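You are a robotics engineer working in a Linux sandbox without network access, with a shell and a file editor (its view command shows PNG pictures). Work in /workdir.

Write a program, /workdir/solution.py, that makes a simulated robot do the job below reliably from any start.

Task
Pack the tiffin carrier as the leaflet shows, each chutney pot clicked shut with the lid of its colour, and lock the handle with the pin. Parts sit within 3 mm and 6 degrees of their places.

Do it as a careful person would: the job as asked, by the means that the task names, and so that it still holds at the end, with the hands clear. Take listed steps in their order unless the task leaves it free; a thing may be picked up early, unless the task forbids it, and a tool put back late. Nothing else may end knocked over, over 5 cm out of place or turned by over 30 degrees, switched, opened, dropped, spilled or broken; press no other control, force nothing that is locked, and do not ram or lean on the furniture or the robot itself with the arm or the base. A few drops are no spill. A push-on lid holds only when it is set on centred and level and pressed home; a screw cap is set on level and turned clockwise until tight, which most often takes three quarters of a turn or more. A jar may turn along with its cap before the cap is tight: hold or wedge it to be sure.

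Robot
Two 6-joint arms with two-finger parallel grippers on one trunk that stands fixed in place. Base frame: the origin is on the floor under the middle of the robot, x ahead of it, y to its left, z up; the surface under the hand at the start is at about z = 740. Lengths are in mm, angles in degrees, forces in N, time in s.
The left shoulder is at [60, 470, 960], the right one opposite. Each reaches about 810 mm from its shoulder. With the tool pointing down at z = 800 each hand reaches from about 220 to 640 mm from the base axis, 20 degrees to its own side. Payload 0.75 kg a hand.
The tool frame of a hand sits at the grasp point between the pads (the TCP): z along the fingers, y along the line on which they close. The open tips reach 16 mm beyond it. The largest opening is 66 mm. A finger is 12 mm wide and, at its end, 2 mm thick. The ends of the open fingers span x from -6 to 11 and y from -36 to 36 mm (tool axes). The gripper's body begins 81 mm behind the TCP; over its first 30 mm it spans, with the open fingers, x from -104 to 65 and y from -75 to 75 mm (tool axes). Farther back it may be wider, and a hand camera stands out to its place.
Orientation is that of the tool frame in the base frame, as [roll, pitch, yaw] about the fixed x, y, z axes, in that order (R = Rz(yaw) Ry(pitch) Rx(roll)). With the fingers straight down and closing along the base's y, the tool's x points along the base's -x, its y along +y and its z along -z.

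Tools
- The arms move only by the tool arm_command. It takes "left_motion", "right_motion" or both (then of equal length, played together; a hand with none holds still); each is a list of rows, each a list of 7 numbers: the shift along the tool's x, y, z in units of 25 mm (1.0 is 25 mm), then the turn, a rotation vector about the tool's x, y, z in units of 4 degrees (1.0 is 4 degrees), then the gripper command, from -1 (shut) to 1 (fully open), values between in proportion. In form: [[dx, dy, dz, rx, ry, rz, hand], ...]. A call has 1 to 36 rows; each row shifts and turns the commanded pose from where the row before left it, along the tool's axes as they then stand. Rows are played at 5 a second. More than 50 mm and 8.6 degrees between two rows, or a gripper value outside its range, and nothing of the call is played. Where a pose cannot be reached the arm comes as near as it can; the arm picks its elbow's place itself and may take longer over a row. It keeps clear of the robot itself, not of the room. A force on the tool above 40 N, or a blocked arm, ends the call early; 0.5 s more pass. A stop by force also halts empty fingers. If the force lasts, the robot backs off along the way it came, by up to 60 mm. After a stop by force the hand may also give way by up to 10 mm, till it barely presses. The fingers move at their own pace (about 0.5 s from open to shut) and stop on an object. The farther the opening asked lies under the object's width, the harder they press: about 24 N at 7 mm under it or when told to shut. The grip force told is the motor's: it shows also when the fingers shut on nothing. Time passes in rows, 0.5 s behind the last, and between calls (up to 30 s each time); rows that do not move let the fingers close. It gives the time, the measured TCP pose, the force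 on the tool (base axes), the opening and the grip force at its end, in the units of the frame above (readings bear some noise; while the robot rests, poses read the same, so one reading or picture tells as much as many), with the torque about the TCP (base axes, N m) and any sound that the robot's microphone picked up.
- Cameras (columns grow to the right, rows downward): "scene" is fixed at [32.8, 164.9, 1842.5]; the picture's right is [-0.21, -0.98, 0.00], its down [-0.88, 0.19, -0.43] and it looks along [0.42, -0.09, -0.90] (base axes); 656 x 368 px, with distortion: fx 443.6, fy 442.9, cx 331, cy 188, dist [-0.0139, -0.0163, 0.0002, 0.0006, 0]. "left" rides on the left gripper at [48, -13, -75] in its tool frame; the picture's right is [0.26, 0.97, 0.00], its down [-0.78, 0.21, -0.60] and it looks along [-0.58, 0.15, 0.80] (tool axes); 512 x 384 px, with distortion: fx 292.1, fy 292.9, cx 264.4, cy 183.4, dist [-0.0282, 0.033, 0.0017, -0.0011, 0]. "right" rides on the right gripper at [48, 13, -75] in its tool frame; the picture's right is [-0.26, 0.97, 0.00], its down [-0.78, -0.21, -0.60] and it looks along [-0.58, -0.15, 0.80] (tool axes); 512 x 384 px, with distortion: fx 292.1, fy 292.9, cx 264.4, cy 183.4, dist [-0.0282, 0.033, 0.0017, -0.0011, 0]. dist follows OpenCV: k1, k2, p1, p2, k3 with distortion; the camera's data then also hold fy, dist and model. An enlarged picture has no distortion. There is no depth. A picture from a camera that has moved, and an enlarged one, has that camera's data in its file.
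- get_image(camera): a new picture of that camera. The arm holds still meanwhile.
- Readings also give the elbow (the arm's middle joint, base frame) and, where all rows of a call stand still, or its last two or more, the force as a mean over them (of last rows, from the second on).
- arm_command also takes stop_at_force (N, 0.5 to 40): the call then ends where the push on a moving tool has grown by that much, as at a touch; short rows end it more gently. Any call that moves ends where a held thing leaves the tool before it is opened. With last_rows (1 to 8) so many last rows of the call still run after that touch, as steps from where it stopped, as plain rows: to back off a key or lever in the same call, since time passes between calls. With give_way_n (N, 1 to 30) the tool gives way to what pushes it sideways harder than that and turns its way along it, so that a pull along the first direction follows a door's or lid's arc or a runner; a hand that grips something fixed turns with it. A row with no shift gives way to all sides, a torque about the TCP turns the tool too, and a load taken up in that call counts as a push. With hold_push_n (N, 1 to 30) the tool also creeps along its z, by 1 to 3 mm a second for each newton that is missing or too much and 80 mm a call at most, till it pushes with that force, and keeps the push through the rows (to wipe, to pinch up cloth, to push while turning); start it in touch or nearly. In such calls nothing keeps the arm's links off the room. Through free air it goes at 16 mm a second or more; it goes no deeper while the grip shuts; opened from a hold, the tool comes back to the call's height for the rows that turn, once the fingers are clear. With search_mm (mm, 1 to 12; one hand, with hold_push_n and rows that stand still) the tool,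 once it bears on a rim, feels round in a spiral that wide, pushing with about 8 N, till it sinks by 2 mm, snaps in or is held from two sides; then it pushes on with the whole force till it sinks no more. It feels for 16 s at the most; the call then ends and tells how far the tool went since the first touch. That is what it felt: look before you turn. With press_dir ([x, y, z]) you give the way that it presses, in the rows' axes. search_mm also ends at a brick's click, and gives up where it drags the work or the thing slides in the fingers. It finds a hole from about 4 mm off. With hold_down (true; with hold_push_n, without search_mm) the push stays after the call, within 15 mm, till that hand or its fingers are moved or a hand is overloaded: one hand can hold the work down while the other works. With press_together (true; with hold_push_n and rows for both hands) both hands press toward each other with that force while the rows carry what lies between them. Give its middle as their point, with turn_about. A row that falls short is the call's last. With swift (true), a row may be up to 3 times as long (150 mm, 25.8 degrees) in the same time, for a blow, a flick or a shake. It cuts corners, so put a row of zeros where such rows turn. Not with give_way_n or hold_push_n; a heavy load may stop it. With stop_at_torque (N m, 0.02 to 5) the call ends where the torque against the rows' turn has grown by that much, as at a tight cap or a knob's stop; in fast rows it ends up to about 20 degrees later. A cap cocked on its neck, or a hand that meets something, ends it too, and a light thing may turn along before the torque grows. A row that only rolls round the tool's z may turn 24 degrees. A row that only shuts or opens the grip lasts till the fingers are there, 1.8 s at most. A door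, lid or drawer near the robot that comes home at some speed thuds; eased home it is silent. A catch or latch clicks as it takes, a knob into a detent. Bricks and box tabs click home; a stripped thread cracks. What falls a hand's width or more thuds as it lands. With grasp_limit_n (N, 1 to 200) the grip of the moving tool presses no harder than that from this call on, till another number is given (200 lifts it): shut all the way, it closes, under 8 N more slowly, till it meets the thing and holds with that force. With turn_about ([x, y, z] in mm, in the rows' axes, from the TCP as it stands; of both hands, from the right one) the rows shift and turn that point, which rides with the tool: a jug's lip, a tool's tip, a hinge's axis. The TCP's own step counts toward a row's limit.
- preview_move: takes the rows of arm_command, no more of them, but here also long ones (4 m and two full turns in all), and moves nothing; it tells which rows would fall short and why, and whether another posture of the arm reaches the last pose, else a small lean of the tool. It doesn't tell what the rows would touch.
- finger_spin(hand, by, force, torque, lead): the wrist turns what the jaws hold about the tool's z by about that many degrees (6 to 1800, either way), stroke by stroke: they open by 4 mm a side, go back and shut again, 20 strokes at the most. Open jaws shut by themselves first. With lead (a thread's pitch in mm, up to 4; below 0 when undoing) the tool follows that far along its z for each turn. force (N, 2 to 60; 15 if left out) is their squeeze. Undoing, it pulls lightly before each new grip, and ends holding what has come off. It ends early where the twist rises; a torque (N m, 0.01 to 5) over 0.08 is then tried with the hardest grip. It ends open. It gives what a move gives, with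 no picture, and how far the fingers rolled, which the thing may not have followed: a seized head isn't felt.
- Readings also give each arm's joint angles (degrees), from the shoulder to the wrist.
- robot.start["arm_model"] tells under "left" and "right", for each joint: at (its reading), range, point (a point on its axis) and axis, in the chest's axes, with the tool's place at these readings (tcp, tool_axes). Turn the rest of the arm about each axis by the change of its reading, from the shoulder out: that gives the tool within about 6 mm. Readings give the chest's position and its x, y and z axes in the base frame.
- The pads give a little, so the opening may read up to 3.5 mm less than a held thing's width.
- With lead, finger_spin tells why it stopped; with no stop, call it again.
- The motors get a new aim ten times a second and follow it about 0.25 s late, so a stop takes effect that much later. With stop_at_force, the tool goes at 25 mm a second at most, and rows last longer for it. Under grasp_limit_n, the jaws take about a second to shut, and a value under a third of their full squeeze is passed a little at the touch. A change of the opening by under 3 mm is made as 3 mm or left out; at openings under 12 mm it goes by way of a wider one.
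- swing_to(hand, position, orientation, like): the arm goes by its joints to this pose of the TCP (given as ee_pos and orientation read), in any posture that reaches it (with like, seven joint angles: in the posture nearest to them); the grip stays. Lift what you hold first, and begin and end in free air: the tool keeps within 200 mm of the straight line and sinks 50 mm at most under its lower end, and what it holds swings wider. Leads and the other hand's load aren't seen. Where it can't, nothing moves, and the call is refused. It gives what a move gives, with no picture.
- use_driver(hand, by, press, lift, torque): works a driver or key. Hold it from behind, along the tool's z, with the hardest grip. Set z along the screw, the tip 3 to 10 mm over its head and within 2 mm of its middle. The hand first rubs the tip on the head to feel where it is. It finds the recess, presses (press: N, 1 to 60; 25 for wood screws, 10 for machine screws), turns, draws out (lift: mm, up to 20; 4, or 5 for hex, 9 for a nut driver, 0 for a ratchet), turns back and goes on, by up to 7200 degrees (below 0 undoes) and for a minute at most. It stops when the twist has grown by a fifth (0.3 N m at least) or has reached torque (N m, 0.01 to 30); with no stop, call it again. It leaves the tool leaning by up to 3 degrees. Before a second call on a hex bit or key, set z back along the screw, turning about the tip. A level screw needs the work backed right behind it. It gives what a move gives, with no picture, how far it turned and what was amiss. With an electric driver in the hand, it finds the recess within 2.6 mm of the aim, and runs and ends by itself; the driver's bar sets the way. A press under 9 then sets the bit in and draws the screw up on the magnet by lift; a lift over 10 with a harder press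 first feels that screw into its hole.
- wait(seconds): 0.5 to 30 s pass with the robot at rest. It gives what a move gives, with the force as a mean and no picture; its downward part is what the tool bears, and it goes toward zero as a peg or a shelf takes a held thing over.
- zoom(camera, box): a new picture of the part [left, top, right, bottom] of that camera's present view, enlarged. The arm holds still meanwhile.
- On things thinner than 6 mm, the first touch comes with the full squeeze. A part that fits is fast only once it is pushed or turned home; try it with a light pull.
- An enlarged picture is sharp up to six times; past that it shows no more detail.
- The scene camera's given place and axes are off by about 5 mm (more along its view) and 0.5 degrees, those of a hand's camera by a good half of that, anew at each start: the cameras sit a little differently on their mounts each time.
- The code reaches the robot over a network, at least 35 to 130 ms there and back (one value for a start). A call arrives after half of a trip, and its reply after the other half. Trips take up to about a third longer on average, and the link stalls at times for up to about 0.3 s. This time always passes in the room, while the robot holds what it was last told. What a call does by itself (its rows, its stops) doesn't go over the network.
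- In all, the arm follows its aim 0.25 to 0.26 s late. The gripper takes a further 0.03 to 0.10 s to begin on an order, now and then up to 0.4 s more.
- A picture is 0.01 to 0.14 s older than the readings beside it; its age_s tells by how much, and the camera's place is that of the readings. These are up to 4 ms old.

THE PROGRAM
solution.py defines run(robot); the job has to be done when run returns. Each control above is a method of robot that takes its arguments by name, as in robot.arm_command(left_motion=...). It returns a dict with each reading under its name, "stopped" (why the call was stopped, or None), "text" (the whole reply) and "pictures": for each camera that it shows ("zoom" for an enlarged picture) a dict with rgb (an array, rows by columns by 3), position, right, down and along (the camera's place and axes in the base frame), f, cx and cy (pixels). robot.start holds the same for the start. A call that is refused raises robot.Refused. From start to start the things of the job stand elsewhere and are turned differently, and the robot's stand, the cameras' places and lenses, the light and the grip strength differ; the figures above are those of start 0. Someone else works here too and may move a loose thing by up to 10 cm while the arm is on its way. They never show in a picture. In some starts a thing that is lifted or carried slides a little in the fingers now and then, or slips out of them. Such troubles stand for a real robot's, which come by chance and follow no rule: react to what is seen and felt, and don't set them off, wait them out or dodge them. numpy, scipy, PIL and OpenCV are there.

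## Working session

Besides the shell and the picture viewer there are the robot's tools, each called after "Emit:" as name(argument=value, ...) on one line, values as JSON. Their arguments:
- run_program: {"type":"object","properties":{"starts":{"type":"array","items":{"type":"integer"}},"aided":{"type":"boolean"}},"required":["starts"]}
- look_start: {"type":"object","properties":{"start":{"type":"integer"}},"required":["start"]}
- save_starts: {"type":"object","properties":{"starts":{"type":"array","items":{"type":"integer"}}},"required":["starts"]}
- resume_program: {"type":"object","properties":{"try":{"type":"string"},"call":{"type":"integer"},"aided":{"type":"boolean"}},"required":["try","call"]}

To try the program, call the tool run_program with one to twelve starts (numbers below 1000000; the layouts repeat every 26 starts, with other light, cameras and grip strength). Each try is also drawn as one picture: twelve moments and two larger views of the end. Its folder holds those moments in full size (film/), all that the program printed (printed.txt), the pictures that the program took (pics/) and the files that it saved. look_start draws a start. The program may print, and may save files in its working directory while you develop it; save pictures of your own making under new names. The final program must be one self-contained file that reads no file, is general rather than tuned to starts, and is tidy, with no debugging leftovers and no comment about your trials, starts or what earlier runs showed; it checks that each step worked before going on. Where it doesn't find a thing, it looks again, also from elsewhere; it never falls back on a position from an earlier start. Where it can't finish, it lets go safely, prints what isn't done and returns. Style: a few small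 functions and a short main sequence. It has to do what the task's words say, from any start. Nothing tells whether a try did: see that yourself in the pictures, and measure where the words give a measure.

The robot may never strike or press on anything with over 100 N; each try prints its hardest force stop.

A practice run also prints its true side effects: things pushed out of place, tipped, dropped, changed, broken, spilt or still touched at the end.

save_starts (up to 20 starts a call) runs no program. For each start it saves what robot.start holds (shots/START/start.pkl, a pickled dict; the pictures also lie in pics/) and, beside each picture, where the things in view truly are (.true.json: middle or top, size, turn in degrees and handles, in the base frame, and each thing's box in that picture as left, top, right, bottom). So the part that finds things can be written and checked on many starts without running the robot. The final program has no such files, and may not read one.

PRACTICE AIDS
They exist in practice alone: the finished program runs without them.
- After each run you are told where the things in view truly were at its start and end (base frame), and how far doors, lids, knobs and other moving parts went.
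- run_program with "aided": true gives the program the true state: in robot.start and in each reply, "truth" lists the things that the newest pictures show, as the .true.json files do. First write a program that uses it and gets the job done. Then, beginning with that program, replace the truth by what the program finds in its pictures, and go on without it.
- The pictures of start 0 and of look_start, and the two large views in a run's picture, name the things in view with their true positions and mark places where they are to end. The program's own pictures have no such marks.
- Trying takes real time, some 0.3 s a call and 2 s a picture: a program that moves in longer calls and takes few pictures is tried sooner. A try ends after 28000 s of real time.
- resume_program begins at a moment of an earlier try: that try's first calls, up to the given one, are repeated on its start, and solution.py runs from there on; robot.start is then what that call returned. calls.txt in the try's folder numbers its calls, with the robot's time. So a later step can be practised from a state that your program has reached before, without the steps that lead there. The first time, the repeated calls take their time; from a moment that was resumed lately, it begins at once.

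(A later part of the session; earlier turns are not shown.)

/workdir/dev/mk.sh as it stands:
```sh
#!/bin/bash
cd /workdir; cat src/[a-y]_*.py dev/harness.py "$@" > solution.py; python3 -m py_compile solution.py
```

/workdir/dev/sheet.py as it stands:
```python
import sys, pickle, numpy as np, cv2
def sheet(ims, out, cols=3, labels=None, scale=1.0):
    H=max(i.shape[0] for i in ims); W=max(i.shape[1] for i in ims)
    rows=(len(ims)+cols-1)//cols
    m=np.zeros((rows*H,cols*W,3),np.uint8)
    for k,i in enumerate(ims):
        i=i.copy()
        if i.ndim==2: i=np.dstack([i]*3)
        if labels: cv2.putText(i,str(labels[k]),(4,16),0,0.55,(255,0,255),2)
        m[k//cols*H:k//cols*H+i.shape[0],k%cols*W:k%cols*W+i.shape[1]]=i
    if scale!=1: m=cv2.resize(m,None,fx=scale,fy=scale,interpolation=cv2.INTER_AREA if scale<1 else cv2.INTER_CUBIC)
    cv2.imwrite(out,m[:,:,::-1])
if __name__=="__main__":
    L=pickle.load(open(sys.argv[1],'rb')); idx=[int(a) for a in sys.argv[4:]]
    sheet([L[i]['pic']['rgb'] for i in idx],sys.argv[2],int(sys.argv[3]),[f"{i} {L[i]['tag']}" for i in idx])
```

```bash
cd /workdir && cat src/f_*.py src/g_*.py
```

```text
# ---------------------------------------------------------------- the table and what is on it

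SURVEY = [(-50, 25, 50, -10, 110, -100), (-10, 15, 95, -60, 90, -60), (-65, 10, 80, 10, 90, -50), (-65, 5, 90, 15, 85, -15),
          (-65, 10, 90, 50, 80, 50), (-65, 5, 105, 65, 45, 100), (-65, -5, 100, 35, 45, 115), (-55, 35, 55, 40, 95, 140),
          (-55, 35, 45, 50, 90, 135), (15, 25, 65, 15, 105, 130), (25, 0, 100, -5, 65, 100), (45, -20, 115, -15, 105, 65),
          (45, -10, 125, -55, 85, -20), (25, -10, 120, -60, 65, -30), (40, -5, 115, -60, 75, -80), (25, 25, 70, -55, 70, -110)]
PARK = (20, -35, 120, 0, 90, 0)
AREA = (220, -480), (800, 720)
LEAFLET_SLOPE = 1.75
PLATFORM = beads(10, box(span(130, 208, 13), span(-640, 640, 13), [826]))
KIT = [CARRIER, *TINS, LID, HANDLE, PIN, *[LADDOO] * 4, *[ROLL] * 3, *[POTS["green"]] * 2, POTS["red"], *[CAPS["green"]] * 2, CAPS["red"]]


class Thing:
    """A part of the kit. Its pose is None while it is not found; once packed, it moves with the carrier."""

    def __init__(self, shape):
        self.shape, self.name, self.pose, self.packed = shape, shape.name, None, shape is CARRIER

    def body(self):
        return carry_beads(self.pose, self.shape.body)


class World:
    """Both arms, the parts of the kit, and everything else as spheres to keep clear of."""

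    def __init__(self, robot):
        self.arms = self.packer, self.helper = Arm(robot, "left"), Arm(robot, "right")
        self.things = [Thing(shape) for shape in KIT]
        self.carrier, self.clutter, self.ground = self.things[0], PLATFORM, np.zeros((0, 3))

    def of(self, shape):
        return [thing for thing in self.things if thing.shape is shape]

    def obstacles(self, *but):
        return np.vstack([self.clutter] + [thing.body() for thing in self.things if thing not in but and thing.pose is not None])

    def taken(self):
        return [carry(thing.pose, thing.shape.middle) for thing in self.things if thing.pose is not None]

    def top(self):
        """The uppermost of the packed tins, or else the carrier."""
        return [thing for thing in self.things[:4] if thing.packed][-1]

    def move_stack(self, thing, pose):
        """Moves the carrier and all that is packed, so that this one of them is at this pose."""
        change = pose @ inv(thing.pose)
        for other in self.things:
            if other.packed:
                other.pose = change @ other.pose


def convincing(shape, share):
    return share > (0.55 if shape.pieces[0][1] in ("green", "red", "food") else 0.4)


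def candidates(views, shape, count, taken, area=AREA, z=None):
    """Up to count convincing poses of the shape that are not where another thing is."""
    poses = []
    for T, share in find(views, shape, *area, 2 * count + 4, z):
        middle = carry(T, shape.middle)
        if convincing(shape, share) and all(np.linalg.norm((middle - other)[:2]) > 22 for other in taken):
            poses.append(T)
            taken = taken + [middle]
    return poses[:count]


def turn_to_posts(views, T):
    """The pose of a carrier whose base is at T, turned so that its uprights match the pictures."""
    views = views_of(views, POSTS, T, 6)
    T = max((upright(T[:3, 3], yaw) for yaw in np.arange(0, 180, 1.0)), key=lambda T: support(views, POSTS, T))
    return fit(views, CARRIER, T, reach=2.0)[0]


def identify(world, views):
    """Gives every thing without a pose one from these views, if it can be found."""
    if world.carrier.pose is None:
        for T in candidates(views, BASE, 1, world.taken()):
            world.carrier.pose = turn_to_posts(views, T)
    tins = [(thing, inside) for thing, inside in zip(world.things[1:], INSIDES) if thing.pose is None]
    poses = candidates(views, TIN, len(tins), world.taken()) if tins else []
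    fits = [[fit(views_of(views, TIN, T), thing.shape, T, reach=4.0)[0] for T in poses] for thing, _ in tins]
    match = [support(views_of(views, TIN, T), inside, T) for (_, inside), row in zip(tins, fits) for T in row]
    for i, j in zip(*linear_sum_assignment(-np.reshape(match, (len(tins), len(poses))))):
        tins[i][0].pose = fits[i][j]
    for shape in dict.fromkeys(KIT[4:]):
        missing = [thing for thing in world.of(shape) if thing.pose is None]
        for thing, T in zip(missing, candidates(views, shape, len(missing), world.taken()) if missing else []):
            thing.pose = T


def refine(world, views, pairs):
    """Fits the calibration and all poses together to the features and the outlines, with the table level."""
    things = [thing for thing in world.things if thing.pose is not None]
    flat = [thing.shape in (CARRIER, LID, *TINS) for thing in things]
    sigma = np.array([thing.shape.freedom for thing in things])
    sigma[flat, 2] = 0.4
    for _ in range(2):
        seen = [[(view, marks[marks[:, 8] > 0]) for view in views_of(views, thing.shape, thing.pose, 12)
                 for marks in [edge_marks(view, thing.shape, thing.pose, 2.0)]] for thing in things]
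        for thing in itertools.compress(things, flat):
            thing.pose[2, 3] = TABLE
        poses = lambda x: [nudge(thing.pose, d, thing.pose) for thing, d in zip(things, x.reshape(-1, 6))]

        def misses(x):
            return np.concatenate([epipolar_misses(views, pairs)] + [
                mark_misses(view, T, marks) * 0.25 / (thing.shape.slack + 0.2)
                for thing, T, sights in zip(things, poses(x), seen) for view, marks in sights])

        for thing, T in zip(things, poses(calibrate(world.arms, views, misses, [2.0, 0.7, 0.5], sigma.ravel()))):
            thing.pose = T


def map_clutter(world, views):
    """Maps the bare table, and the heights of what is not of the kit: leaflets, the board, tall coloured things."""
    xs, ys = (np.arange(a - 80, b + 80, 6.0) for a, b in zip(*AREA))
    for view, thing in itertools.product(views, world.things):
        if thing.pose is not None:
            view.cover(carry(thing.pose, thing.shape.hull), 3.0)
    covered = plan_view(views, "steel", xs, ys, TABLE + 4) > 0.7
    paper = ndimage.binary_closing(covered & (plan_view(views, "paper", xs, ys, TABLE, 3) > 0.25), np.ones((5, 3)))
    paper = ndimage.binary_opening(paper & (xs > world.carrier.pose[0, 3])[:, None], np.ones((15, 5)))
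    depth = np.cumsum(np.cumsum(paper, 0) > 0, 0) * 6.0
    heights = np.maximum(covered * 8.0, np.where(depth < 190, np.minimum(depth * LEAFLET_SLOPE, 280), 0))
    for z in range(50, 120, 10):
        tall = ndimage.binary_opening(plan_view(views, "vivid", xs, ys, TABLE + z, 1, 2.0) > 0.6, np.ones((3, 3)))
        heights[tall & (heights < z)] = z
    zs = np.arange(4, 280, 8.0)
    full = heights[..., None] > zs
    skin = full & ~ndimage.binary_erosion(full, border_value=1)
    skin[..., 0] &= ~ndimage.binary_erosion(full[..., 0], iterations=2, border_value=1)
    stands = [carry_beads(upright([*thing.pose[:2, 3], TABLE], yaw_of(thing.pose)), STAND)
              for thing in world.of(HANDLE) + world.of(PIN) if thing.pose is not None]
    world.clutter = np.vstack([beads(4, box(xs, ys, TABLE + zs)[skin.ravel()]), *stands, PLATFORM])
    world.clutter[world.clutter[:, 2] > TABLE + 25, 3] = 9
    world.ground = box(xs, ys, [TABLE])[ndimage.binary_erosion(heights == 0, iterations=4).ravel()]

# ---------------------------------------------------------------- planning grips and ways

class Solid:
    """A convex body, held as planes that bound it."""

    def __init__(self, corners):
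        self.corners, self.middle, self.half = corners, (corners.min(0) + corners.max(0)) / 2, np.ptp(corners, axis=0) / 2
        self.normals = np.vstack([np.unique(ConvexHull(corners).equations[:, :3].round(3), axis=0), ball(1, 70)])
        self.offsets = (corners @ self.normals.T).max(0)

    def gap(self, points, radii, enough):
        """The least gap to these spheres (their middles as three rows), or enough if it is more."""
        off = abs(points - self.middle[:, None]) - self.half[:, None]
        near = np.maximum(np.maximum(off[0], off[1]), off[2]) < enough + radii
        return ((self.normals @ points[:, near] - self.offsets[:, None]).max(0) - radii[near]).min(initial=enough)


FINGER = Solid(np.vstack([box(xs, ys, [z]) for z, xs, ys in [
    (16, (-4, 8), (0, 2)), (-29.5, (-22, 23), (2.5, 21)), (-47, (-27.5, 27.5), (3.5, 26)), (-74, (-19, 19), (4, 26))]]))
BODY = [Solid(corners) for corners in (
    box([-20, 20], [-75, 75], [-98, -74]), box([-31, 31], [-50, 50], [-99, -95]), box([-38, 16], [-17, 17], [-131, -98]),
    np.vstack([box([x], [-21, 21], [z]) for x, z in [(-104, -96), (-114, -118), (-73, -136), (-38, -134), (-38, -115)]]),
    np.vstack([disc(27, -131, 12), can(42, -240, -185, 12)]))]
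CAMERA = {side: Solid(np.vstack([ball(13, 30) + [53, -13 * side, -82], [[20, -5 * side, -98]]])) for side in (1, -1)}
DOWN = turn(Y * 180)


def room(arm, T, opening, obstacles, enough=12.0, load=None):
    """The least gap between the hand at T, with its load, and the obstacles or the table.

    The fingers may come closer than the rest, so their gaps count for more.
    """
    points, radii = T[:3, :3].T @ (obstacles[:, :3] - T[:3, 3]).T, obstacles[:, 3]
    folded = np.array([points[0], abs(points[1]) - opening / 2, points[2]])
    tips = carry(T, box([-4, 8], [-opening / 2 - 2, opening / 2 + 2], [16]))[:, 2].min() - TABLE
    gap = min(enough, 3 * tips, 2 + 1.5 * FINGER.gap(folded, radii, (enough - 2) / 1.5))
    for solid in BODY + [CAMERA[arm.side]] + ([load] if load else []):
        if gap > -3:
            gap = solid.gap(points, radii, min(gap, (solid.corners @ T[2, :3]).min() + T[2, 3] - TABLE))
    return gap


def around(obstacles, point, radius):
    """Those obstacles that a hand working at this point may meet."""
    offsets = obstacles[:, :3] - point
    return obstacles[np.hypot(offsets[:, 0], offsets[:, 1]) < np.minimum(radius, 90 + 3 * (offsets[:, 2] + 10))]


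class Grip:
    """A way to hold a part: the tool's pose in the part's frame, the width between the pads, the squeeze,
    the height from which the part is let go, and a cost for being awkward."""

    def __init__(self, contact, pad, lean, width, force, tilt=0.0, drop=0.0, cost=0.0):
        self.pose = contact @ turn(X * tilt) @ turn(Y * -lean) @ DOWN @ shift([-2, 0, -pad])
        self.width, self.force, self.drop = width, force, drop
        self.cost = cost + 0.1 * ((lean + 5) / 25) ** 2 + 0.05 * (tilt / 25) ** 2 + 0.03 * drop


@functools.cache
def grips_of(shape, loose=False):
    """The ways to hold a part; loose ones are for moving it from one place on the table to another."""
    leans = range(-30, 46, 5)
    if shape in TINS:
        return [Grip(turn(Z * side) @ shift([0, RIM - 1, RIM_HEIGHT - 19]) @ turn(Z * flip), 16, lean, 2, 200,
                     cost=abs(lean) / 100 + abs(side) / 300)
                for side in (-16, 0, 16) for flip in (0, 180) for lean in range(-30, 31, 5)]
    if shape is ROLL and loose:
        return [Grip(shift(X * along), 12, lean, 25, 3, tilt, 1, abs(along) / 150)
                for along in (-20, -10, 0, 10, 20) for lean in leans[::2] for tilt in range(-24, 25, 8)]
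    if shape is LADDOO and loose:
        return [Grip(np.eye(4), 12, lean, 33, 3, tilt, 1) for lean in leans for tilt in (-20, 0, 20)]
    if shape is ROLL:
        return [Grip(shift(X * along), 13.5, lean, 25, 3, tilt, 5 + abs(tilt) / 4 + more, abs(along) / 150)
                for along in range(-20, 21, 8) for lean in range(-24, 41, 8) for tilt in range(-42, 43, 6) for more in (0, 3, 6, 9)]
    if shape is LADDOO:
        return [Grip(np.eye(4), 14.5, lean, 33, 3, tilt, drop) for lean in leans for tilt in (-8, 0, 8) for drop in (1, 4, 7)]
    if shape in POTS.values():
        return [Grip(shift(Z * z), 16, lean, 32, 10, cost=abs(z - 16) / 60) for lean in leans for z in (16, 20)]
    if shape in CAPS.values():
        return [Grip(shift(Z * (3 + abs(lean) / 15)), 16, lean, 35, 10) for lean in leans]
    if shape is LID:
        return [Grip(shift(Z * (12 + abs(lean) / 15)), 16, lean, 35, 200) for lean in leans]
    if shape is HANDLE:
        return [Grip(shift(Z * 44), 10, lean, 18, 200, tilt) for lean in leans for tilt in range(-20, 21, 10)]
    return [Grip(shift(X * -91), 10, lean, 18, 200, cost=abs(lean - 40) / 40) for lean in range(-15, 56, 5)]


def alike(shape, pose):
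    """The poses in which the part looks the same as in this one."""
    if shape is PIN:
        return [frame(pose[:3, 3], Z, pose[:3, 0]) @ turn(X * roll) for roll in sorted(range(-80, 81, 5), key=abs)]
    return [pose @ turn(Z * yaw) for yaw in range(0, 360, shape.period or 10)]


def inside(world, pose, radius=70):
    return np.linalg.norm((pose - world.carrier.pose)[:2, 3]) < radius


def ways_out(world, shape, pose):
    """Lists of shifts that lead a part from this pose out into free air."""
    if not inside(world, pose):
        return [[Z * z for z in (0, 15, 40)]]
    if shape is PIN:
        return [[-pose[:3, 0] * x for x in (0, 25, 80, 170)]]
    top = world.carrier.pose[2, 3] + POST_TOP + 12 + shape.rest * (shape.size < 45) - pose[2, 3]
    if shape.size > 45:
        return [[Z * z for z in (0, 15, (top + 15) / 2, top)]]
    across = world.carrier.pose[:3, 1] * -np.sign(world.carrier.pose[0, 1])
    return [[Z * z for z in (0, 15, 45)] + [Z * (45 + k * max(top - 45, 30)) + across * k * out for k in (0.3, 0.6, 1)]
            for out in (0, 60)]


def way_in(world, pose, grip, way_out):
    """The shifts by which the open hand comes to a part: along its fingers, or as the part leaves the carrier."""
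    return way_out if inside(world, pose) else [-(pose @ grip.pose)[:3, 2] * z for z in (0, 20, 40, 60)]


def rate(world, arm, thing, grip, pose, obstacles, picking, worst=2.5):
    """The least risk of using this grip at one of the poses that are like this one, that pose, and the way out."""
    best = worst, None, None
    for P in alike(thing.shape, pose):
        T = shift(Z * (0 if picking else grip.drop)) @ P @ grip.pose
        q = arm.joints(T, 4.0)
        if q is None:
            continue
        base = 0.03 * (q[5] / 150) ** 2 + 0.03 * (q[3] / 60) ** 2 + 0.15 * np.exp((30 - q[2]) / 10)
        gap, checks = grip.width + (9 if picking and not inside(world, P) else 4), []
        if picking and not inside(world, P):
            own = np.vstack([obstacles, carry_beads(P, thing.shape.body - [0, 0, 0, 4])])
            checks = list(zip(way_in(world, P, grip, None), [gap, gap, gap, WIDEST], [own] * 4))
        for way in ways_out(world, thing.shape, P):
            risk = base
            for offset, opening, near in checks + [(offset, gap, obstacles) for offset in way]:
                there = arm.joints(shift(offset) @ T, 2.0)
                blocked = there is None or abs(there - q).max() > 60
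                risk = np.inf if blocked else max(risk, base + np.exp(-room(arm, shift(offset) @ T, opening, near) / 3))
                if risk >= best[0]:
                    break
            else:
                best = risk, P, way
    return best


class Plan:
    """The least risky of these grips for taking a thing at one pose and setting it down at another."""

    def __init__(self, world, arm, thing, source, target, grips=None, worst=4.0):
        near_source, near_target = (around(world.obstacles(thing), P[:3, 3], 250) for P in (source, target))
        self.arm, self.risk, self.grip = arm, worst, None
        for grip in sorted(grips or grips_of(thing.shape), key=lambda grip: grip.cost):
            if grip.cost > self.risk - 0.05 or all(arm.joints(P @ grip.pose, 4.0) is None for P in alike(thing.shape, source)):
                continue
            risk, end, _ = rate(world, arm, thing, grip, target, near_target, False, min(2.5, self.risk - grip.cost))
            if end is not None:
                more, start, way = rate(world, arm, thing, grip, source, near_source, True, min(2.5, self.risk - grip.cost - risk))
                if start is not None:
                    self.risk, self.grip, self.source, self.way, self.target = grip.cost + risk + more, grip, start, way, target


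def good_grips(world, arm, thing, target):
    """Grips of all slants that serve well for setting a thing down at this pose, and the risk of the best."""
    near, least, rated = around(world.obstacles(thing), target[:3, 3], 250), 2.5, {}
    for grip in sorted(grips_of(thing.shape), key=lambda grip: grip.cost):
        slant = tuple(np.round(4 * grip.pose[:2, 2]))
        worst = min(least + 0.6, rated.get(slant, [3.0])[0]) - grip.cost
        risk, end, _ = rate(world, arm, thing, grip, target, near, False, worst) if worst > 0.03 else (0, None, None)
        if end is not None:
            rated[slant], least = (risk + grip.cost, grip), min(least, risk + grip.cost)
    return [grip for risk, grip in rated.values() if risk < least + 0.6], least


def free_spots(world, thing, arm, count):
    """Poses for a thing on bare table, clear of other things, that lie well for this arm and the packing one."""
    others = world.obstacles(thing)
    tree = cKDTree(others[:, :2])
    gaps = tree.query(world.ground[:, :2])[0]
    far = np.max([np.linalg.norm((world.ground - one.shoulder)[:, :2], axis=1) for one in (arm, world.packer)], axis=0)
    merit, spots = np.minimum(gaps, 55) - 0.25 * np.maximum(far, 480) - 1e3 * (gaps < 28), []
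    for _ in range(count):
        point = world.ground[merit.argmax()]
        merit[np.linalg.norm(world.ground - point, axis=1) < 25] = -np.inf
        for yaw in range(0, max(thing.shape.period, 1), 15):
            pose = upright(point + Z * thing.shape.rest, yaw)
            body = carry_beads(pose, thing.shape.body)
            if (tree.query(body[:, :2])[0] - body[:, 3]).min() > 10:
                spots.append(pose)
    return spots


def plan_for(world, thing, target):
    """The next move that brings a thing toward its target: straight there, or to a spot where it can be taken better."""
    packer, loose = world.packer, grips_of(thing.shape, loose=True)
    grips, least = good_grips(world, packer, thing, target)
    best = Plan(world, packer, thing, thing.pose, target)
    if thing.shape is PIN:
        best = min(best, Plan(world, world.helper, thing, thing.pose, target), key=lambda plan: plan.risk)
    if best.grip and (best.risk < least + 0.5 or thing.shape.size > 45):
        return best
    bound = best.risk - 0.4
    for arm in world.arms if grips else ():
        if not Plan(world, arm, thing, thing.pose, thing.pose, loose).grip:
            continue
        spots = free_spots(world, thing, arm, 8)
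        onward = [Plan(world, packer, thing, pose, target, grips).risk for pose in spots]
        if min(onward, default=0) > bound and arm is not packer:
            onward = [2.0 + Plan(world, packer, thing, pose, pose, loose[::3]).risk / 4 for pose in spots]
        for risk, pose in sorted(zip(onward, spots), key=lambda pair: pair[0])[:12]:
            plan = Plan(world, arm, thing, thing.pose, pose, loose, min(4.0, 2 * (bound - risk)))
            if plan.grip:
                best, bound = plan, risk + plan.risk / 2 - 0.05
    if best.grip is None:
        raise Trouble(f"no grip reaches the {thing.name}")
    return best


def nearer(world, arm):
    """A shift, of well under 5 cm, by which the tin in this hand can draw a far carrier better into reach."""
    others, middle, tool = world.obstacles(world.carrier, arm.load), world.carrier.pose[:3, 3], arm.tool()
    shifts = sorted(box(span(-42, 42, 6), span(-42, 42, 6), [0]), key=lambda d: (
        max(np.linalg.norm((middle + d - arm.shoulder)[:2]), 590) + 0.3 * np.linalg.norm(d)))
    free = lambda d: ((np.linalg.norm((others[:, :3] - middle - d)[:, :2], axis=1) - others[:, 3]).min() > 82
                      and room(arm, shift(d) @ tool, 12, others) > 8)
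    return next(d for d in shifts if np.linalg.norm(d) < 10 or (np.linalg.norm(d) < 42 and free(d)))


def vantage(world, arm, point, distance, slant=Z):
    """Joint readings, near the present ones, from which the open hand sees this point from about that side."""
    ray, now, options = arm.lens()[:3, :3] @ unit([0, -0.22, 1]), arm.tool(arm.wish), []
    for yaw, *lean in itertools.product(range(-180, 180, 30), range(-60, 61, 15), range(-60, 61, 15)):
        R = turn([*lean, 0]) @ turn(Z * (yaw + yaw_of(now))) @ turn(X * 180)
        T = shift(point - carry(R, arm.lens()[:3, 3] + distance * ray)) @ R
        q = arm.joints(T, 3.0)
        if q is not None:
            options.append((100 * np.linalg.norm(carry(R, ray) + unit(slant)) + 0.1 * np.linalg.norm(q - arm.wish), q))
    obstacles = world.obstacles()
    for _, q in sorted(options, key=lambda pair: pair[0])[:60]:
        if room(arm, arm.tool(q), WIDEST, obstacles, 24.0) > 22:
            return q
    if distance > 400:
        raise Trouble(f"the {arm.name} hand finds no place to look from")
    return vantage(world, arm, point, distance + 30, slant)


def raised(arm, q, z):
    """The joint readings with the tool lifted to this height, and drawn in as far as that needs."""
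    T = arm.tool(q)
    inward = unit((arm.shoulder - T[:3, 3]) * [1, 1, 0])
    lifted = (arm.joints(shift(Z * max(z - T[2, 3], 0) + inward * d) @ T) for d in range(0, 240, 20))
    return next((p for p in lifted if p is not None and abs(p - q).max() < 90), q)


def levelled(arm, q):
    """Joint readings near q at which the load is upright."""
    T = arm.tool(q)
    lean = np.degrees(np.cross((T @ arm.hold)[:3, 2], Z))
    p = arm.joints(shift(T[:3, 3]) @ turn(lean) @ shift(-T[:3, 3]) @ T)
    return q if p is None or abs(p - q).max() > 30 else p


def route(world, arm, goal):
    """Takes the hand to these joint readings by the lowest way that has room."""
    obstacles, best = world.obstacles(arm.load), (-np.inf, None)
    load = Solid(carry(arm.hold, arm.load.shape.hull)) if arm.load else None
    gap = lambda T: room(arm, T, arm.opening, around(obstacles, T[:3, 3] - Z * 70, 300), 30.0, load)
    ends = [(T[:3, 3], gap(T)) for T in (arm.tool(arm.wish), arm.tool(goal))]
    for z in (0, 840, 890, 940, 990, 1040, 1090):
        stops = [arm.wish, raised(arm, arm.wish, z), raised(arm, goal, z), goal]
        path = [q for a, b in zip(stops, stops[1:]) for q in np.linspace(a, b, int(abs(a - b).max() / 2.5) + 2)[1:]]
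        if arm.load and arm.load.shape in POTS.values():
            path = [levelled(arm, q) for q in path[:-1]] + [goal]
        poses = [arm.tool(q) for q in path]
        spare = min(gap(T) - min(28, *(g + 0.15 * np.linalg.norm(T[:3, 3] - p) for p, g in ends)) for T in poses)
        best = max(best, (spare, path), key=lambda pair: pair[0])
        if spare > -3:
            break
    arm.travel(*best[1])
```

```bash
cd /workdir && cat src/h_*.py src/i_*.py src/j_*.py
```

```text
# ---------------------------------------------------------------- looking

def tour(world, arm):
    """Pictures of the table from all round, taken by this arm."""
    views = []
    for q in SURVEY:
        arm.travel(arm.mirrored(q))
        views.append(arm.look())
    arm.travel(arm.mirrored(PARK))
    return views


def survey(world):
    """Calibrates the arms, finds the kit and maps the rest."""
    for arm in world.arms:
        arm.resync()
    world.helper.travel(world.helper.mirrored(PARK))
    views = tour(world, world.packer) + tour(world, world.helper)
    pairs = match_features(views)
    calibrate(world.arms, views, lambda _: epipolar_misses(views, pairs), [24, 16, 12, 8, 6, 4, 3, 2, 1.5, 1, .7, .5, .5])
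    identify(world, views)
    refine(world, views, pairs)
    identify(world, views)
    if world.carrier.pose is None:
        raise Trouble("the carrier is not in sight")
    map_clutter(world, views)


def park(world, arm):
    if abs(arm.wish - arm.mirrored(PARK)).max() > 1:
        route(world, arm, arm.mirrored(PARK))


def look_at(world, arm, point, distance, slant=Z):
    """A view of this point, taken with the empty hand."""
    route(world, arm, vantage(world, arm, point, distance, slant))
    arm.set_jaws(WIDEST)
    return arm.look()


def past_load(view):
    """The view with what the hand holds marked as hiding the rest."""
    arm, past = view.arm, copy.copy(view)
    shape = arm.load.shape.rough
    past.cover(carry(arm.tool(view.q) @ arm.hold, shape.hull if shape is TIN else shape.corners), 2.0)
    return past


def into_tin(world, view):
    """The view of what is inside the uppermost tin."""
    return view.through(carry(world.top().pose, disc(RIM - 3, RIM_HEIGHT)))


def far_apart(A, B, mm, degrees):
    return np.linalg.norm((A - B)[:3, 3]) > mm or np.linalg.norm(twist(inv(A) @ B)) > degrees


def sight(view, thing):
    """Corrects where a loose thing lies by this view; raises Trouble if it is not about where it was."""
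    shape = thing.shape
    pose, share = fit([view], shape, thing.pose, np.minimum(shape.freedom, [6, 6, 1.5, 0, 2, 5]), reach=6.0)
    if not convincing(shape, share) or far_apart(thing.pose, pose, 9, 10):
        raise Trouble(f"the {thing.name} is not where it was")
    thing.pose = pose


def sight_stack(world, view, doubt):
    """Corrects where the carrier stands, within about this doubt; raises Trouble if the view shows it gone."""
    top = world.top()
    shape = POSTS if world.of(LID)[0].packed else top.shape
    thing = world.carrier if shape is POSTS else top
    pose, share = fit([view], shape, thing.pose, [doubt, doubt, 1, 0, 0, doubt / 2], reach=2 * doubt + 1)
    if convincing(shape, share):
        world.move_stack(thing, pose)
    elif share < 0.2 and len(edge_marks(view, shape, thing.pose, 1.0)) > 25:
        raise Trouble("the carrier is not where it was")


def sight_load(arm, view):
    """Corrects how the load sits in the fingers by this view; raises Trouble if it is gone or far askew."""
    tool, thing, shape = arm.tool(view.q), arm.load, arm.load.shape
    if not arm.holding():
        raise Trouble(f"the {thing.name} is not in the hand")
    if shape in (ROLL, LADDOO):
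        squash = np.diag([1, np.clip(arm.opening / arm.plan.grip.width, 0.7, 1), 1, 1])
        shape = Shape(shape.name, shape.posed(inv(arm.hold) @ squash @ arm.hold), slack=shape.slack)
    pads = tool @ shift([2, 0, 14])
    fitted = lambda slid: fit([view], shape, nudge(tool @ arm.hold, slid, pads), [2, 1, 2, 3, 6, 2], pads, reach=6.0)
    T, share = fitted(np.zeros(6))
    if not convincing(shape, share - 0.1):
        slides = [np.array([x, 0, z, 0, pitch, 0]) for x in (-5, 0, 5) for z in (0, 5) for pitch in (-20, -10, 0, 10, 20)]
        T, share = max([(T, share + 0.05), *map(fitted, slides)], key=lambda pair: pair[1])
    if not convincing(shape, share):
        raise Trouble(f"the {thing.name} sits badly in the hand")
    thing.pose, arm.hold = T, inv(tool) @ T


def look_round(world, point):
    """Views of this point from above and from two sides, by the arm that is nearer to it."""
    arm, other = sorted(world.arms, key=lambda arm: np.linalg.norm(arm.shoulder - point))
    park(world, other)
    inward = unit((arm.shoulder - point) * [1, 1, 0])
    return [look_at(world, arm, point, 300, Z + 0.2 * inward + side * np.cross(Z, inward)) for side in (0.35, 0, -0.35)]


def look_all_over(world):
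    views = []
    for arm in world.arms:
        park(world, arm)
    for arm in world.arms:
        arm.set_jaws(WIDEST)
        views += tour(world, arm)
    return views


def find_carrier(world):
    """Looks for the carrier where it was, and then all over the table."""
    top = world.top()
    shape, z = BASE if top is world.carrier else top.shape, top.pose[2, 3]
    for look in (lambda: look_round(world, carry(top.pose, shape.middle)), lambda: look_all_over(world)):
        views = look()
        pose, share = fit(views_of(views, shape, top.pose), top.shape, top.pose, [5, 5, 1, 0, 0, 4])
        if world.of(LID)[0].packed:
            return sight_stack(world, views[1], 2.0)
        for T in [] if convincing(shape, share) else candidates(views, shape, 1, [], z=z):
            T = turn_to_posts(views, T) if shape is BASE else T
            pose, share = min(alike(top.shape, T), key=lambda P: np.linalg.norm(twist(inv(top.pose) @ P))), 1.0
        if convincing(shape, share):
            return world.move_stack(top, pose)
    raise Trouble("the carrier is not in sight")


def find_again(world, thing):
    """Looks for a loose thing about where it was last, in the carrier, and then all over the table."""
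    shape, last, top, thing.pose = thing.shape, thing.pose, world.top(), None
    if last is not None and not inside(world, last, 110):
        identify(world, look_round(world, np.r_[last[:2, 3], TABLE]))
    if thing.pose is None:
        views = look_round(world, carry(top.pose, TIN.middle))
        area = top.pose[:2, 3] - 50, top.pose[:2, 3] + 50
        for height in np.array([0, 12, 24]) + (TIN_FLOOR + shape.rest if shape.size < 45 else SEAT if top is world.carrier else PITCH):
            others = [] if shape.size > 45 else [carry(one.pose, one.shape.middle) for one in world.things[7:]
                                                 if one.packed and one.pose[2, 3] > top.pose[2, 3]]
            for T in candidates(views, shape, 1, others, area, top.pose[2, 3] + height) if thing.pose is None else ():
                thing.pose = fit(views, shape, T, [3, 3, 4, 6, 6, 6], reach=4.0)[0]
        identify(world, views)
    if thing.pose is None:
        identify(world, look_all_over(world))


# ---------------------------------------------------------------- taking and setting down

class Target:
    """Where a part is to go: a pose in the frame of the thing that is to bear it, or else on the table."""

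    def __init__(self, place, base=None):
        self.place, self.base = place, base

    def pose(self):
        return self.base.pose @ self.place if self.base else self.place


def approach(world, arm, way):
    """Takes the hand to the outer end of a way that it is to go in by."""
    route(world, arm, arm.joints(way[-1]))
    arm.resync()
    arm.settle(way[-1], 3.0, 6.0)
    arm.way = way


def withdraw(arm):
    """Draws the hand out from wherever it is on its way in."""
    way, arm.way, arm.wish = arm.way, [], arm.q.copy()
    gone = lambda T: np.linalg.norm((T - way[0])[:3, 3])
    rest = [T for T in way if gone(T) > gone(arm.tool()) + 3]
    for stops, mm in ((rest[:1], 4.0), (rest[1:], 10.0)):
        if stops:
            arm.line(*stops, mm=mm, dither=0)


def take(world, plan, thing):
    """Takes the thing as planned, looking at it twice on the way, and lifts it."""
    arm, grip, thing.pose = plan.arm, plan.grip, plan.source
    along = lambda offsets: [shift(offset) @ thing.pose @ grip.pose for offset in offsets]
    offsets, packed = way_in(world, thing.pose, grip, plan.way), inside(world, thing.pose)
    look = lambda: into_tin(world, arm.look()) if packed and thing.shape.size < 45 else arm.look()
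    arm.jaws = WIDEST
    approach(world, arm, along(offsets))
    sight(look(), thing)
    arm.jaws = grip.width + (4 if packed else 9)
    arm.line(*along(offsets)[-2:0:-1])
    arm.settle(along(offsets)[1], 1.2, 4.0)
    sight(look(), thing)
    arm.way = along(offsets)
    arm.line(arm.way[0], mm=5.0)
    for _ in range(3):
        if 1.5 < abs(arm.miss()[2]) < 7:
            arm.line(shift(Z * arm.miss()[2] / 2) @ arm.way[0])
            arm.wish = arm.joints(arm.way[0])
    if np.linalg.norm(arm.miss()) > 7:
        raise Trouble(f"something is in the way at the {thing.name}")
    arm.set_jaws(0, grip.force)
    arm.load, arm.plan, arm.hold, arm.way = thing, plan, inv(arm.tool()) @ thing.pose, along(plan.way)
    withdraw(arm)
    sight_load(arm, arm.look())


class Placing:
    """The way by which the load in this hand goes to a target, kept up to date by looking."""

    def __init__(self, world, arm, target):
        self.world, self.arm, self.target, thing = world, arm, target, arm.load
        self.grip = copy.copy(arm.plan.grip)
        self.grip.pose, self.grip.drop = inv(arm.hold), self.grip.drop if target.base else min(self.grip.drop, 1)
        near = around(world.obstacles(thing), target.pose()[:3, 3], 350)
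        _, pose, self.offsets = rate(world, arm, thing, self.grip, target.pose(), near, False, 4.0)
        if pose is None:
            raise Trouble(f"the {thing.name} cannot be set down as it is held")
        self.variant = inv(target.pose()) @ pose
        approach(world, arm, [self.tool(offset) for offset in self.offsets])

    def tool(self, offset=0 * Z):
        return shift(offset + Z * self.grip.drop) @ self.target.pose() @ self.variant @ inv(self.arm.hold)

    def align(self):
        """Looks at the load, at the carrier, and at the pot if that is to bear the load."""
        view, base = self.arm.look(), self.target.base
        sight_load(self.arm, view)
        sight_stack(self.world, past_load(view), 1.5)
        if base.shape in POTS.values():
            pose, share = fit([into_tin(self.world, past_load(view))], base.shape, base.pose, [0.7, 0.7, 0.3, 0, 0, 0], reach=2.0)
            base.pose = pose if convincing(base.shape, share) else base.pose
        self.arm.way = [self.tool(offset) for offset in self.offsets]


def lower(arm, T, brink, play, along):
    """Lowers the load from its brink to the tool pose T; where it bears too early, it tries beside that."""
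    across = np.cross(Z, along)
    for aside in (0 * along, 1.5 * along, -1.5 * along, 1.5 * across, -1.5 * across, 3 * along, -3 * along):
        arm.settle(shift(aside + Z * brink) @ T)
        for height in [brink - 15, 12, -4] if brink > 30 else [brink - 15, -4] if brink > 15 else [-4]:
            arm.line(shift(aside + Z * height) @ T, mm=6.0)
            if (arm.tool() - T)[2, 3] > (height + 6 if height > 0 else play):
                break
        else:
            return
        brink = brink if height > 0 else min(brink, (arm.tool() - T)[2, 3] + 8)
    raise Trouble(f"the {arm.load.name} does not go down into its place")


def release(arm, fall=0.0):
    """Lets go of the load and draws the hand back."""
    arm.set_jaws(max(arm.plan.grip.width + 4, 12))
    arm.load.pose, arm.load = shift(-Z * fall) @ arm.tool() @ arm.hold, None
    arm.way = [shift((arm.tool() - arm.way[0])[:3, 3] * [1, 1, 0]) @ T for T in arm.way]
    withdraw(arm)


def lay_down(world, arm, pose):
    """Lays the load down at this pose outside the carrier."""
    placing = Placing(world, arm, Target(pose))
    arm.line(*arm.way[-2:0:-1], placing.tool(), mm=5.0)
    release(arm, placing.grip.drop)


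def put(world, arm, target):
    """Sets the load into the carrier, lets go and draws back."""
    shape, placing = arm.load.shape, Placing(world, arm, target)
    tips = world.carrier.pose[2, 3] + POST_TOP - target.pose()[2, 3]
    brink = tips - 30 if shape in TINS else tips + 7 if shape is HANDLE else 13
    placing.align()
    arm.line(*(placing.tool(offset) for offset in placing.offsets[::-1] if offset[2] > max(brink, 24) + 5),
             placing.tool(Z * max(brink, 24)))
    placing.align()
    if placing.grip.drop:
        arm.line(placing.tool(Z * 6), mm=5.0)
        arm.settle(placing.tool(), 0.8, 2.5)
    else:
        lower(arm, placing.tool(), brink, 8 if shape in CAPS.values() else 4.5, world.carrier.pose[:3, 0])
    if shape is TINS[0] and np.linalg.norm(pull := nearer(world, arm)) >= 10:
        before = arm.tool()
        arm.line(shift(pull) @ arm.tool(arm.wish), mm=3.0)
        pulled = shift((arm.tool() - before)[:3, 3] * [1, 1, 0])
        world.move_stack(world.carrier, pulled @ world.carrier.pose)
    release(arm, placing.grip.drop)


def click_shut(world, arm, cap):
    """Presses a lid home on its pot with the closed fingers, as gently as will do."""
    top, best = cap.pose @ shift(Z * 9.5), (2.5, None, None)
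    near = around(world.obstacles(cap), top[:3, 3], 250)
    for lean, tilt in itertools.product(range(-30, 46, 10), range(-30, 31, 10)):
        grip = Grip(np.eye(4), 16, lean, 0, 0, tilt)
        tips = carry(grip.pose, box([-4, 8], [0], [16]))
        grip.pose = shift(-tips[tips[:, 2] < tips[:, 2].min() + 0.1].mean(0)) @ grip.pose
        risk, pose, offsets = rate(world, arm, cap, grip, top, near, False, best[0] - 3 * grip.cost)
        best = best if pose is None else (risk + 3 * grip.cost, pose @ grip.pose, offsets)
    _, T, offsets = best
    if T is None:
        raise Trouble(f"the fingers do not reach the {cap.name}")
    arm.set_jaws(0, 10)
    approach(world, arm, [shift(offset) @ T for offset in offsets])
    arm.line(*arm.way[-2:0:-1])
    arm.settle(shift(Z * 12) @ T)
    arm.line(T, mm=4.0)
    clicked = any(arm.press(newtons) for newtons in (12, 22, 32))
    withdraw(arm)
    return clicked


def insert_pin(world, arm, target):
    """Pushes the pin through both uprights."""
    placing = Placing(world, arm, target)
    out = unit(placing.offsets[-1])
    placing.align()
    for depth in (156, 152, 135, 80, 20, 10, 0):
        arm.settle(placing.tool(out * depth), 0.7, 0.8) if depth in (152, 20) else arm.line(placing.tool(out * depth), mm=4.0)
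        placing.align()
    arm.way = [arm.tool() @ shift(-Z * back) for back in (0, 20, 50)]
    release(arm)


# ---------------------------------------------------------------- the job

def leaflet(world):
    """The leaflet's steps in their order: which kind of part goes where."""
    carrier, ribbed, wells, quartered = world.things[:4]
    yield TINS[0], Target(shift(Z * SEAT), carrier)
    for y in (LANE, -LANE, 0):
        yield ROLL, Target(shift([0, y, TIN_FLOOR + ROLL.rest]), ribbed)
    yield TINS[1], Target(shift(Z * PITCH), ribbed)
    for colour, x in (("green", -WELL), ("green", WELL), ("red", 0)):
        yield POTS[colour], Target(shift([x, 0, TIN_FLOOR]), wells)
    for colour in ("green", "red"):
        for pot in world.of(POTS[colour]):
            yield CAPS[colour], Target(shift(Z * CAP_HEIGHT), pot)
    yield TINS[2], Target(shift(Z * PITCH), wells)
    for x, y in itertools.product((-QUARTER, QUARTER), repeat=2):
        yield LADDOO, Target(shift([x, y, TIN_FLOOR + LADDOO.rest]), quartered)
    yield LID, Target(shift(Z * PITCH), quartered)
    yield HANDLE, Target(shift(Z * HANDLE_HEIGHT), carrier)
    yield PIN, Target(shift(Z * HOLE_HEIGHT), carrier)


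def inspect(world, arm, thing, target):
    """Looks at a part that has been set into the carrier; raises Trouble unless it sits in its place."""
    shape = thing.shape
    view = look_at(world, arm, carry(target.pose(), shape.middle), 240)
    if shape not in (*TINS, LID):
        sight_stack(world, view, 3.0)
    view = into_tin(world, view) if shape.size < 45 else view
    thing.pose, share = fit([view], shape, target.pose(), [4, 4, 3, 3, 3, 3 * bool(shape.period)], reach=7.0)
    off = inv(target.pose()) @ thing.pose
    tilt, lift, aside = np.linalg.norm(twist(off)[:2]), off[2, 3], np.linalg.norm(off[:2, 3])
    if not convincing(shape, share) or tilt > 5 or lift > 4.5 or aside > 5:
        raise Trouble(f"the {thing.name} does not sit in its place")
    thing.pose = upright([*thing.pose[:2, 3], target.pose()[2, 3]], yaw_of(thing.pose))
    if shape in TINS:
        world.move_stack(target.base, thing.pose @ inv(target.place))


def move(world, thing, target):
    """Makes the next move of a thing: into its place, or to a spot where it can be taken better."""
    plan = plan_for(world, thing, goal := target.pose())
    arm = plan.arm
    park(world, world.helper if arm is world.packer else world.packer)
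    take(world, plan, thing)
    if plan.target is not goal:
        lay_down(world, arm, plan.target)
        arm.set_jaws(WIDEST)
        return sight(arm.look(), thing)
    (insert_pin if thing.shape is PIN else put)(world, arm, target)
    if thing.shape in CAPS.values():
        thing.pose = target.pose()
        click_shut(world, arm, thing)
    inspect(world, arm, thing, target)
    thing.packed = True


def empty_hands(world):
    """Draws both hands out, and lays what one of them holds back where it was taken."""
    for arm in world.arms:
        for _ in range(3):
            try:
                if arm.load and not arm.holding():
                    arm.load.pose, arm.load = arm.tool() @ arm.hold, None
                withdraw(arm)
                if arm.load:
                    lay_down(world, arm, arm.plan.source)
                break
            except Trouble as why:
                print(why)


def pack(world, shape, target):
    """Brings one part of this kind into its place; after trouble it looks again and tries anew."""
    troubles = 0
    for _ in range(12):
        loose = sorted((thing for thing in world.of(shape) if not thing.packed), key=lambda thing: (
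            np.inf if thing.pose is None else 0 if inside(world, thing.pose) else np.linalg.norm(thing.pose[:3, 3] - world.packer.shoulder)))
        thing = loose[0]
        try:
            if thing.pose is None:
                raise Trouble(f"the {thing.name} is not in sight")
            move(world, thing, target)
        except Trouble as why:
            print(why)
            troubles += 1
            empty_hands(world)
            if troubles > 4:
                break
            find_again(world, thing)
            find_carrier(world)
        if thing.packed:
            return
    raise Trouble(f"the {shape.name} is not packed")
```

```bash
cd /workdir && cp -r src bak/v3 && tail -n 14 dev/harness.py && grep -n "_plan_for\|_press\|_lower" dev/*.py | head -20; ls dev; cat dev/sub.py; cat dev/v.py; cat dev/h.py
```

```text
    except Exception as e:
        import traceback; print('EXC',traceback.format_exc()[-500:])
    finally: dump(); print(f'calls {ROBOT.n} real {time.time()-t:.0f} cpu {time.process_time():.0f}')
_plan_for=plan_for
def plan_for(w,th,target):
    p=_plan_for(w,th,target); G=p.grip.pose
    note('PLAN',th.name,p.arm.name,p.risk,f'l{np.degrees(np.arcsin(-G[2,0])):.0f} t{np.degrees(np.arcsin(G[2,1])):.0f} d{p.grip.drop:.0f}',th.pose[:3,3],'->',p.target[:3,3]); return p
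_press=Arm.press
def press(self,n):
    T=self.tool(); r=_press(self,n); note('  press',n,r,(self.tool()-T)[:3,3]); return r
Arm.press=press
_lower=lower
def lower(arm,T,brink,play,along):
    n=ROBOT.n; r=_lower(arm,T,brink,play,along); note('  lower',r,'calls',ROBOT.n-n,(arm.tool()-T)[:3,3]); return r
dev/e1.py:1:_plan_for=plan_for
dev/e1.py:3:    p=_plan_for(w,th,target); G=p.grip.pose
dev/e1.py:5:_press=Arm.press
dev/e1.py:7:    T=self.tool(); r=_press(self,n); note('  press',n,r,(self.tool()-T)[:3,3]); return r
dev/e1.py:9:_lower=lower
dev/e1.py:12:    try: _lower(arm,T,brink,play,along)
dev/harness.py:69:_plan_for=plan_for
dev/harness.py:71:    p=_plan_for(w,th,target); G=p.grip.pose
dev/harness.py:73:_press=Arm.press
dev/harness.py:75:    T=self.tool(); r=_press(self,n); note('  press',n,r,(self.tool()-T)[:3,3]); return r
dev/harness.py:77:_lower=lower
dev/harness.py:79:    n=ROBOT.n; r=_lower(arm,T,brink,play,along); note('  lower',r,'calls',ROBOT.n-n,(arm.tool()-T)[:3,3]); return r
__pycache__
build.sh
c0.py
cal1.py
cal2.py
cal3.py
e1.py
e2.py
e3.py
ed.py
h.py
harness.py
kin.py
m.py
mk.sh
mot.py
o.py
plot.py
s1.py
sheet.py
sift1.py
sub.py
t1.py
t10.py
t11.py
t12.py
t13.py
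t14.py
t15.py
t16.py
t17.py
t18.py
t19.py
t2.py
t20.py
t21.py
t22.py
t23.py
t24.py
t25.py
t26.py
t27.py
t28.py
t29.py
t3.py
t30.py
t31.py
t4.py
t5.py
t6.py
t7.py
t8.py
t9.py
v.py
x0.npy
x1.py
x2.py
x3.py
x4.py
x5.py
x6.py
def sub(path,*pairs):
    p='/workdir/src/'+path; s=open(p).read()
    for a,b in pairs:
        assert s.count(a)==1,(s.count(a),a); s=s.replace(a,b)
    open(p,'w').write(s)
def span_(path,start,end,new):
    p='/workdir/src/'+path; s=open(p).read(); a=s.index(start); b=s.index(end,a+1) if end else len(s)
    open(p,'w').write(s[:a]+new+s[b:])
# usage: v.py run_dir cols scale fit#...   draws logged fits
exec(open('/workdir/dev/h.py').read())
def mkview(d):
    v=View.__new__(View); v.__dict__.update(d); v.clear=d['clear'].astype(np.float32); v.smooth=cv2.GaussianBlur(v.rgb.astype(np.float32),(0,0),0.7); return v
def mkshape(f): return Shape(f['name'],f['pieces'],slack=f['slack'])
def logs(run): return pickle.load(open(f'/workdir/runs/{run}/log.pkl','rb'))
if __name__=='__main__':
    L=logs(sys.argv[1]); ims=[]; sc=float(sys.argv[3])
    for k in sys.argv[4:]:
        f=L['fits'][int(k)]; ims.append(draw(mkview(f['views'][-1]),[(mkshape(f),f['T'])],sc))
    sheet(ims,'/workdir/tmp/a.png',int(sys.argv[2]),labels=sys.argv[4:])
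# development helpers
import sys,pickle,time,glob,os; sys.path.insert(0,'/workdir/dev')
for _f in sorted(glob.glob('/workdir/src/[a-y]_*.py')): exec(compile(open(_f).read(),_f,'exec'))
from sheet import sheet
np.set_printoptions(suppress=True,precision=2,linewidth=220)
def load(path):
    D=pickle.load(open(path,'rb'))
    class R: start=D['start']
    arms={h:Arm(R,h) for h in('left','right')}; views=[]; truth={}
    for e in D['views']:
        A=arms[e['arm']]; A.q=e['q']; A.opening=e['opening']; views.append(View(A,e['pic']))
        for t in e['truth'] or []: truth[(t['name'],tuple(t['centre']))]=t
    return arms,views,list(truth.values())
def ortho(v,T,w,h,s,grid=10,img=None):
    Xg,Yg=np.meshgrid(np.arange(-w*s,w*s)/s,-np.arange(-h*s,h*s)/s); uv=v.project(carry(T,np.dstack([Xg,Yg,0*Xg]))).astype(np.float32)
    im=cv2.remap(v.rgb if img is None else img,uv[...,0],uv[...,1],cv2.INTER_CUBIC)
    return gridded(im,w,h,s,grid) if grid else im
def gridded(im,w,h,s,grid):
    im=np.ascontiguousarray(im.astype(np.uint8)); ov=im.copy()
    for k in range(-int(w//grid),int(w//grid)+1):
        x=int(round((k*grid+w)*s)); cv2.line(ov,(x,0),(x,im.shape[0]),(0,255,255) if k else (255,0,0)); cv2.putText(im,str(k*grid),(x+1,im.shape[0]-4),0,0.35,(255,255,0))
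    for k in range(-int(h//grid),int(h//grid)+1):
        y=int(round((h-k*grid)*s)); cv2.line(ov,(0,y),(im.shape[1],y),(0,255,255) if k else (255,0,0)); cv2.putText(im,str(k*grid),(1,y-2),0,0.35,(255,255,0))
    return cv2.addWeighted(im,0.7,ov,0.3,0)
def loadc(st,run='012'):
    arms,V,truth=load(f'/workdir/runs/{run}_start{st}/survey.pkl'); c,P=pickle.load(open(f'/workdir/runs/{run}_start{st}/cal.pkl','rb'))
    for a,x in zip(arms.values(),c): a.calibration=x
    for v in V: v.place()
    return arms,V,truth,P

def draw(v,things,scale=1,crop=None):
    im=cv2.resize(v.rgb,None,fx=scale,fy=scale,interpolation=cv2.INTER_CUBIC) if scale!=1 else v.rgb.copy()
    for sh,T in things:
        m=edge_marks(v,sh,T,2.0); near=2*sh.slack+max(.25,.7*v.pixel(carry(T,sh.middle)))
        for a,r in zip(v.project(carry(T,m[:,:3])),m):
            cv2.circle(im,tuple(np.round(((a+.5)*scale-.5)*16).astype(int)),16,(0,255,255) if r[8] and abs(r[7])<near else (255,0,255),-1,cv2.LINE_AA,4)
    return im

def loadw(st,run='012'):
    D=pickle.load(open(f'/workdir/runs/{run}_start{st}/survey.pkl','rb'))
    class R: start=D['start']
    w=World(R); restore(w,pickle.load(open(f'/workdir/runs/{run}_start{st}/world.pkl','rb'))); return w
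def state(w): return dict(cal=[a.calibration for a in w.arms],things=[(t.pose,t.packed) for t in w.things],clutter=w.clutter,ground=w.ground)
def restore(w,s):
    for a,c in zip(w.arms,s['cal']): a.calibration=c
    for t,(p,k) in zip(w.things,s["things"]): t.pose,t.packed=p,k or t.shape is CARRIER
    w.clutter,w.ground=s['clutter'],s['ground']
def topmap(w,s=0.5):
    im=np.full((int(760*s),int(1440*s),3),255,np.uint8); px=lambda p:(int((800-p[1])*s),int((920-p[0])*s))
    for p in w.ground: cv2.circle(im,px(p),1,(240,220,190),-1)
    O=w.obstacles()
    for p in O[np.argsort(O[:,2])]:
        c=cv2.applyColorMap(np.uint8([[np.clip((p[2]+p[3]-740)*1.3,0,255)]]),cv2.COLORMAP_JET)[0,0][::-1].tolist()
        cv2.circle(im,px(p),max(1,int(p[3]*s)),c,-1)
    return im
def use(name): exec(open(f'/workdir/dev/{name}.py').read().split('\nif __name__')[0],globals())
```

```bash
cd /workdir && head -n 68 dev/harness.py > tmp/h && mv tmp/h dev/harness.py && tail -n 3 dev/harness.py && dev/mk.sh dev/e1.py
```

```text
    except Exception as e:
        import traceback; print('EXC',traceback.format_exc()[-500:])
    finally: dump(); print(f'calls {ROBOT.n} real {time.time()-t:.0f} cpu {time.process_time():.0f}')
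```

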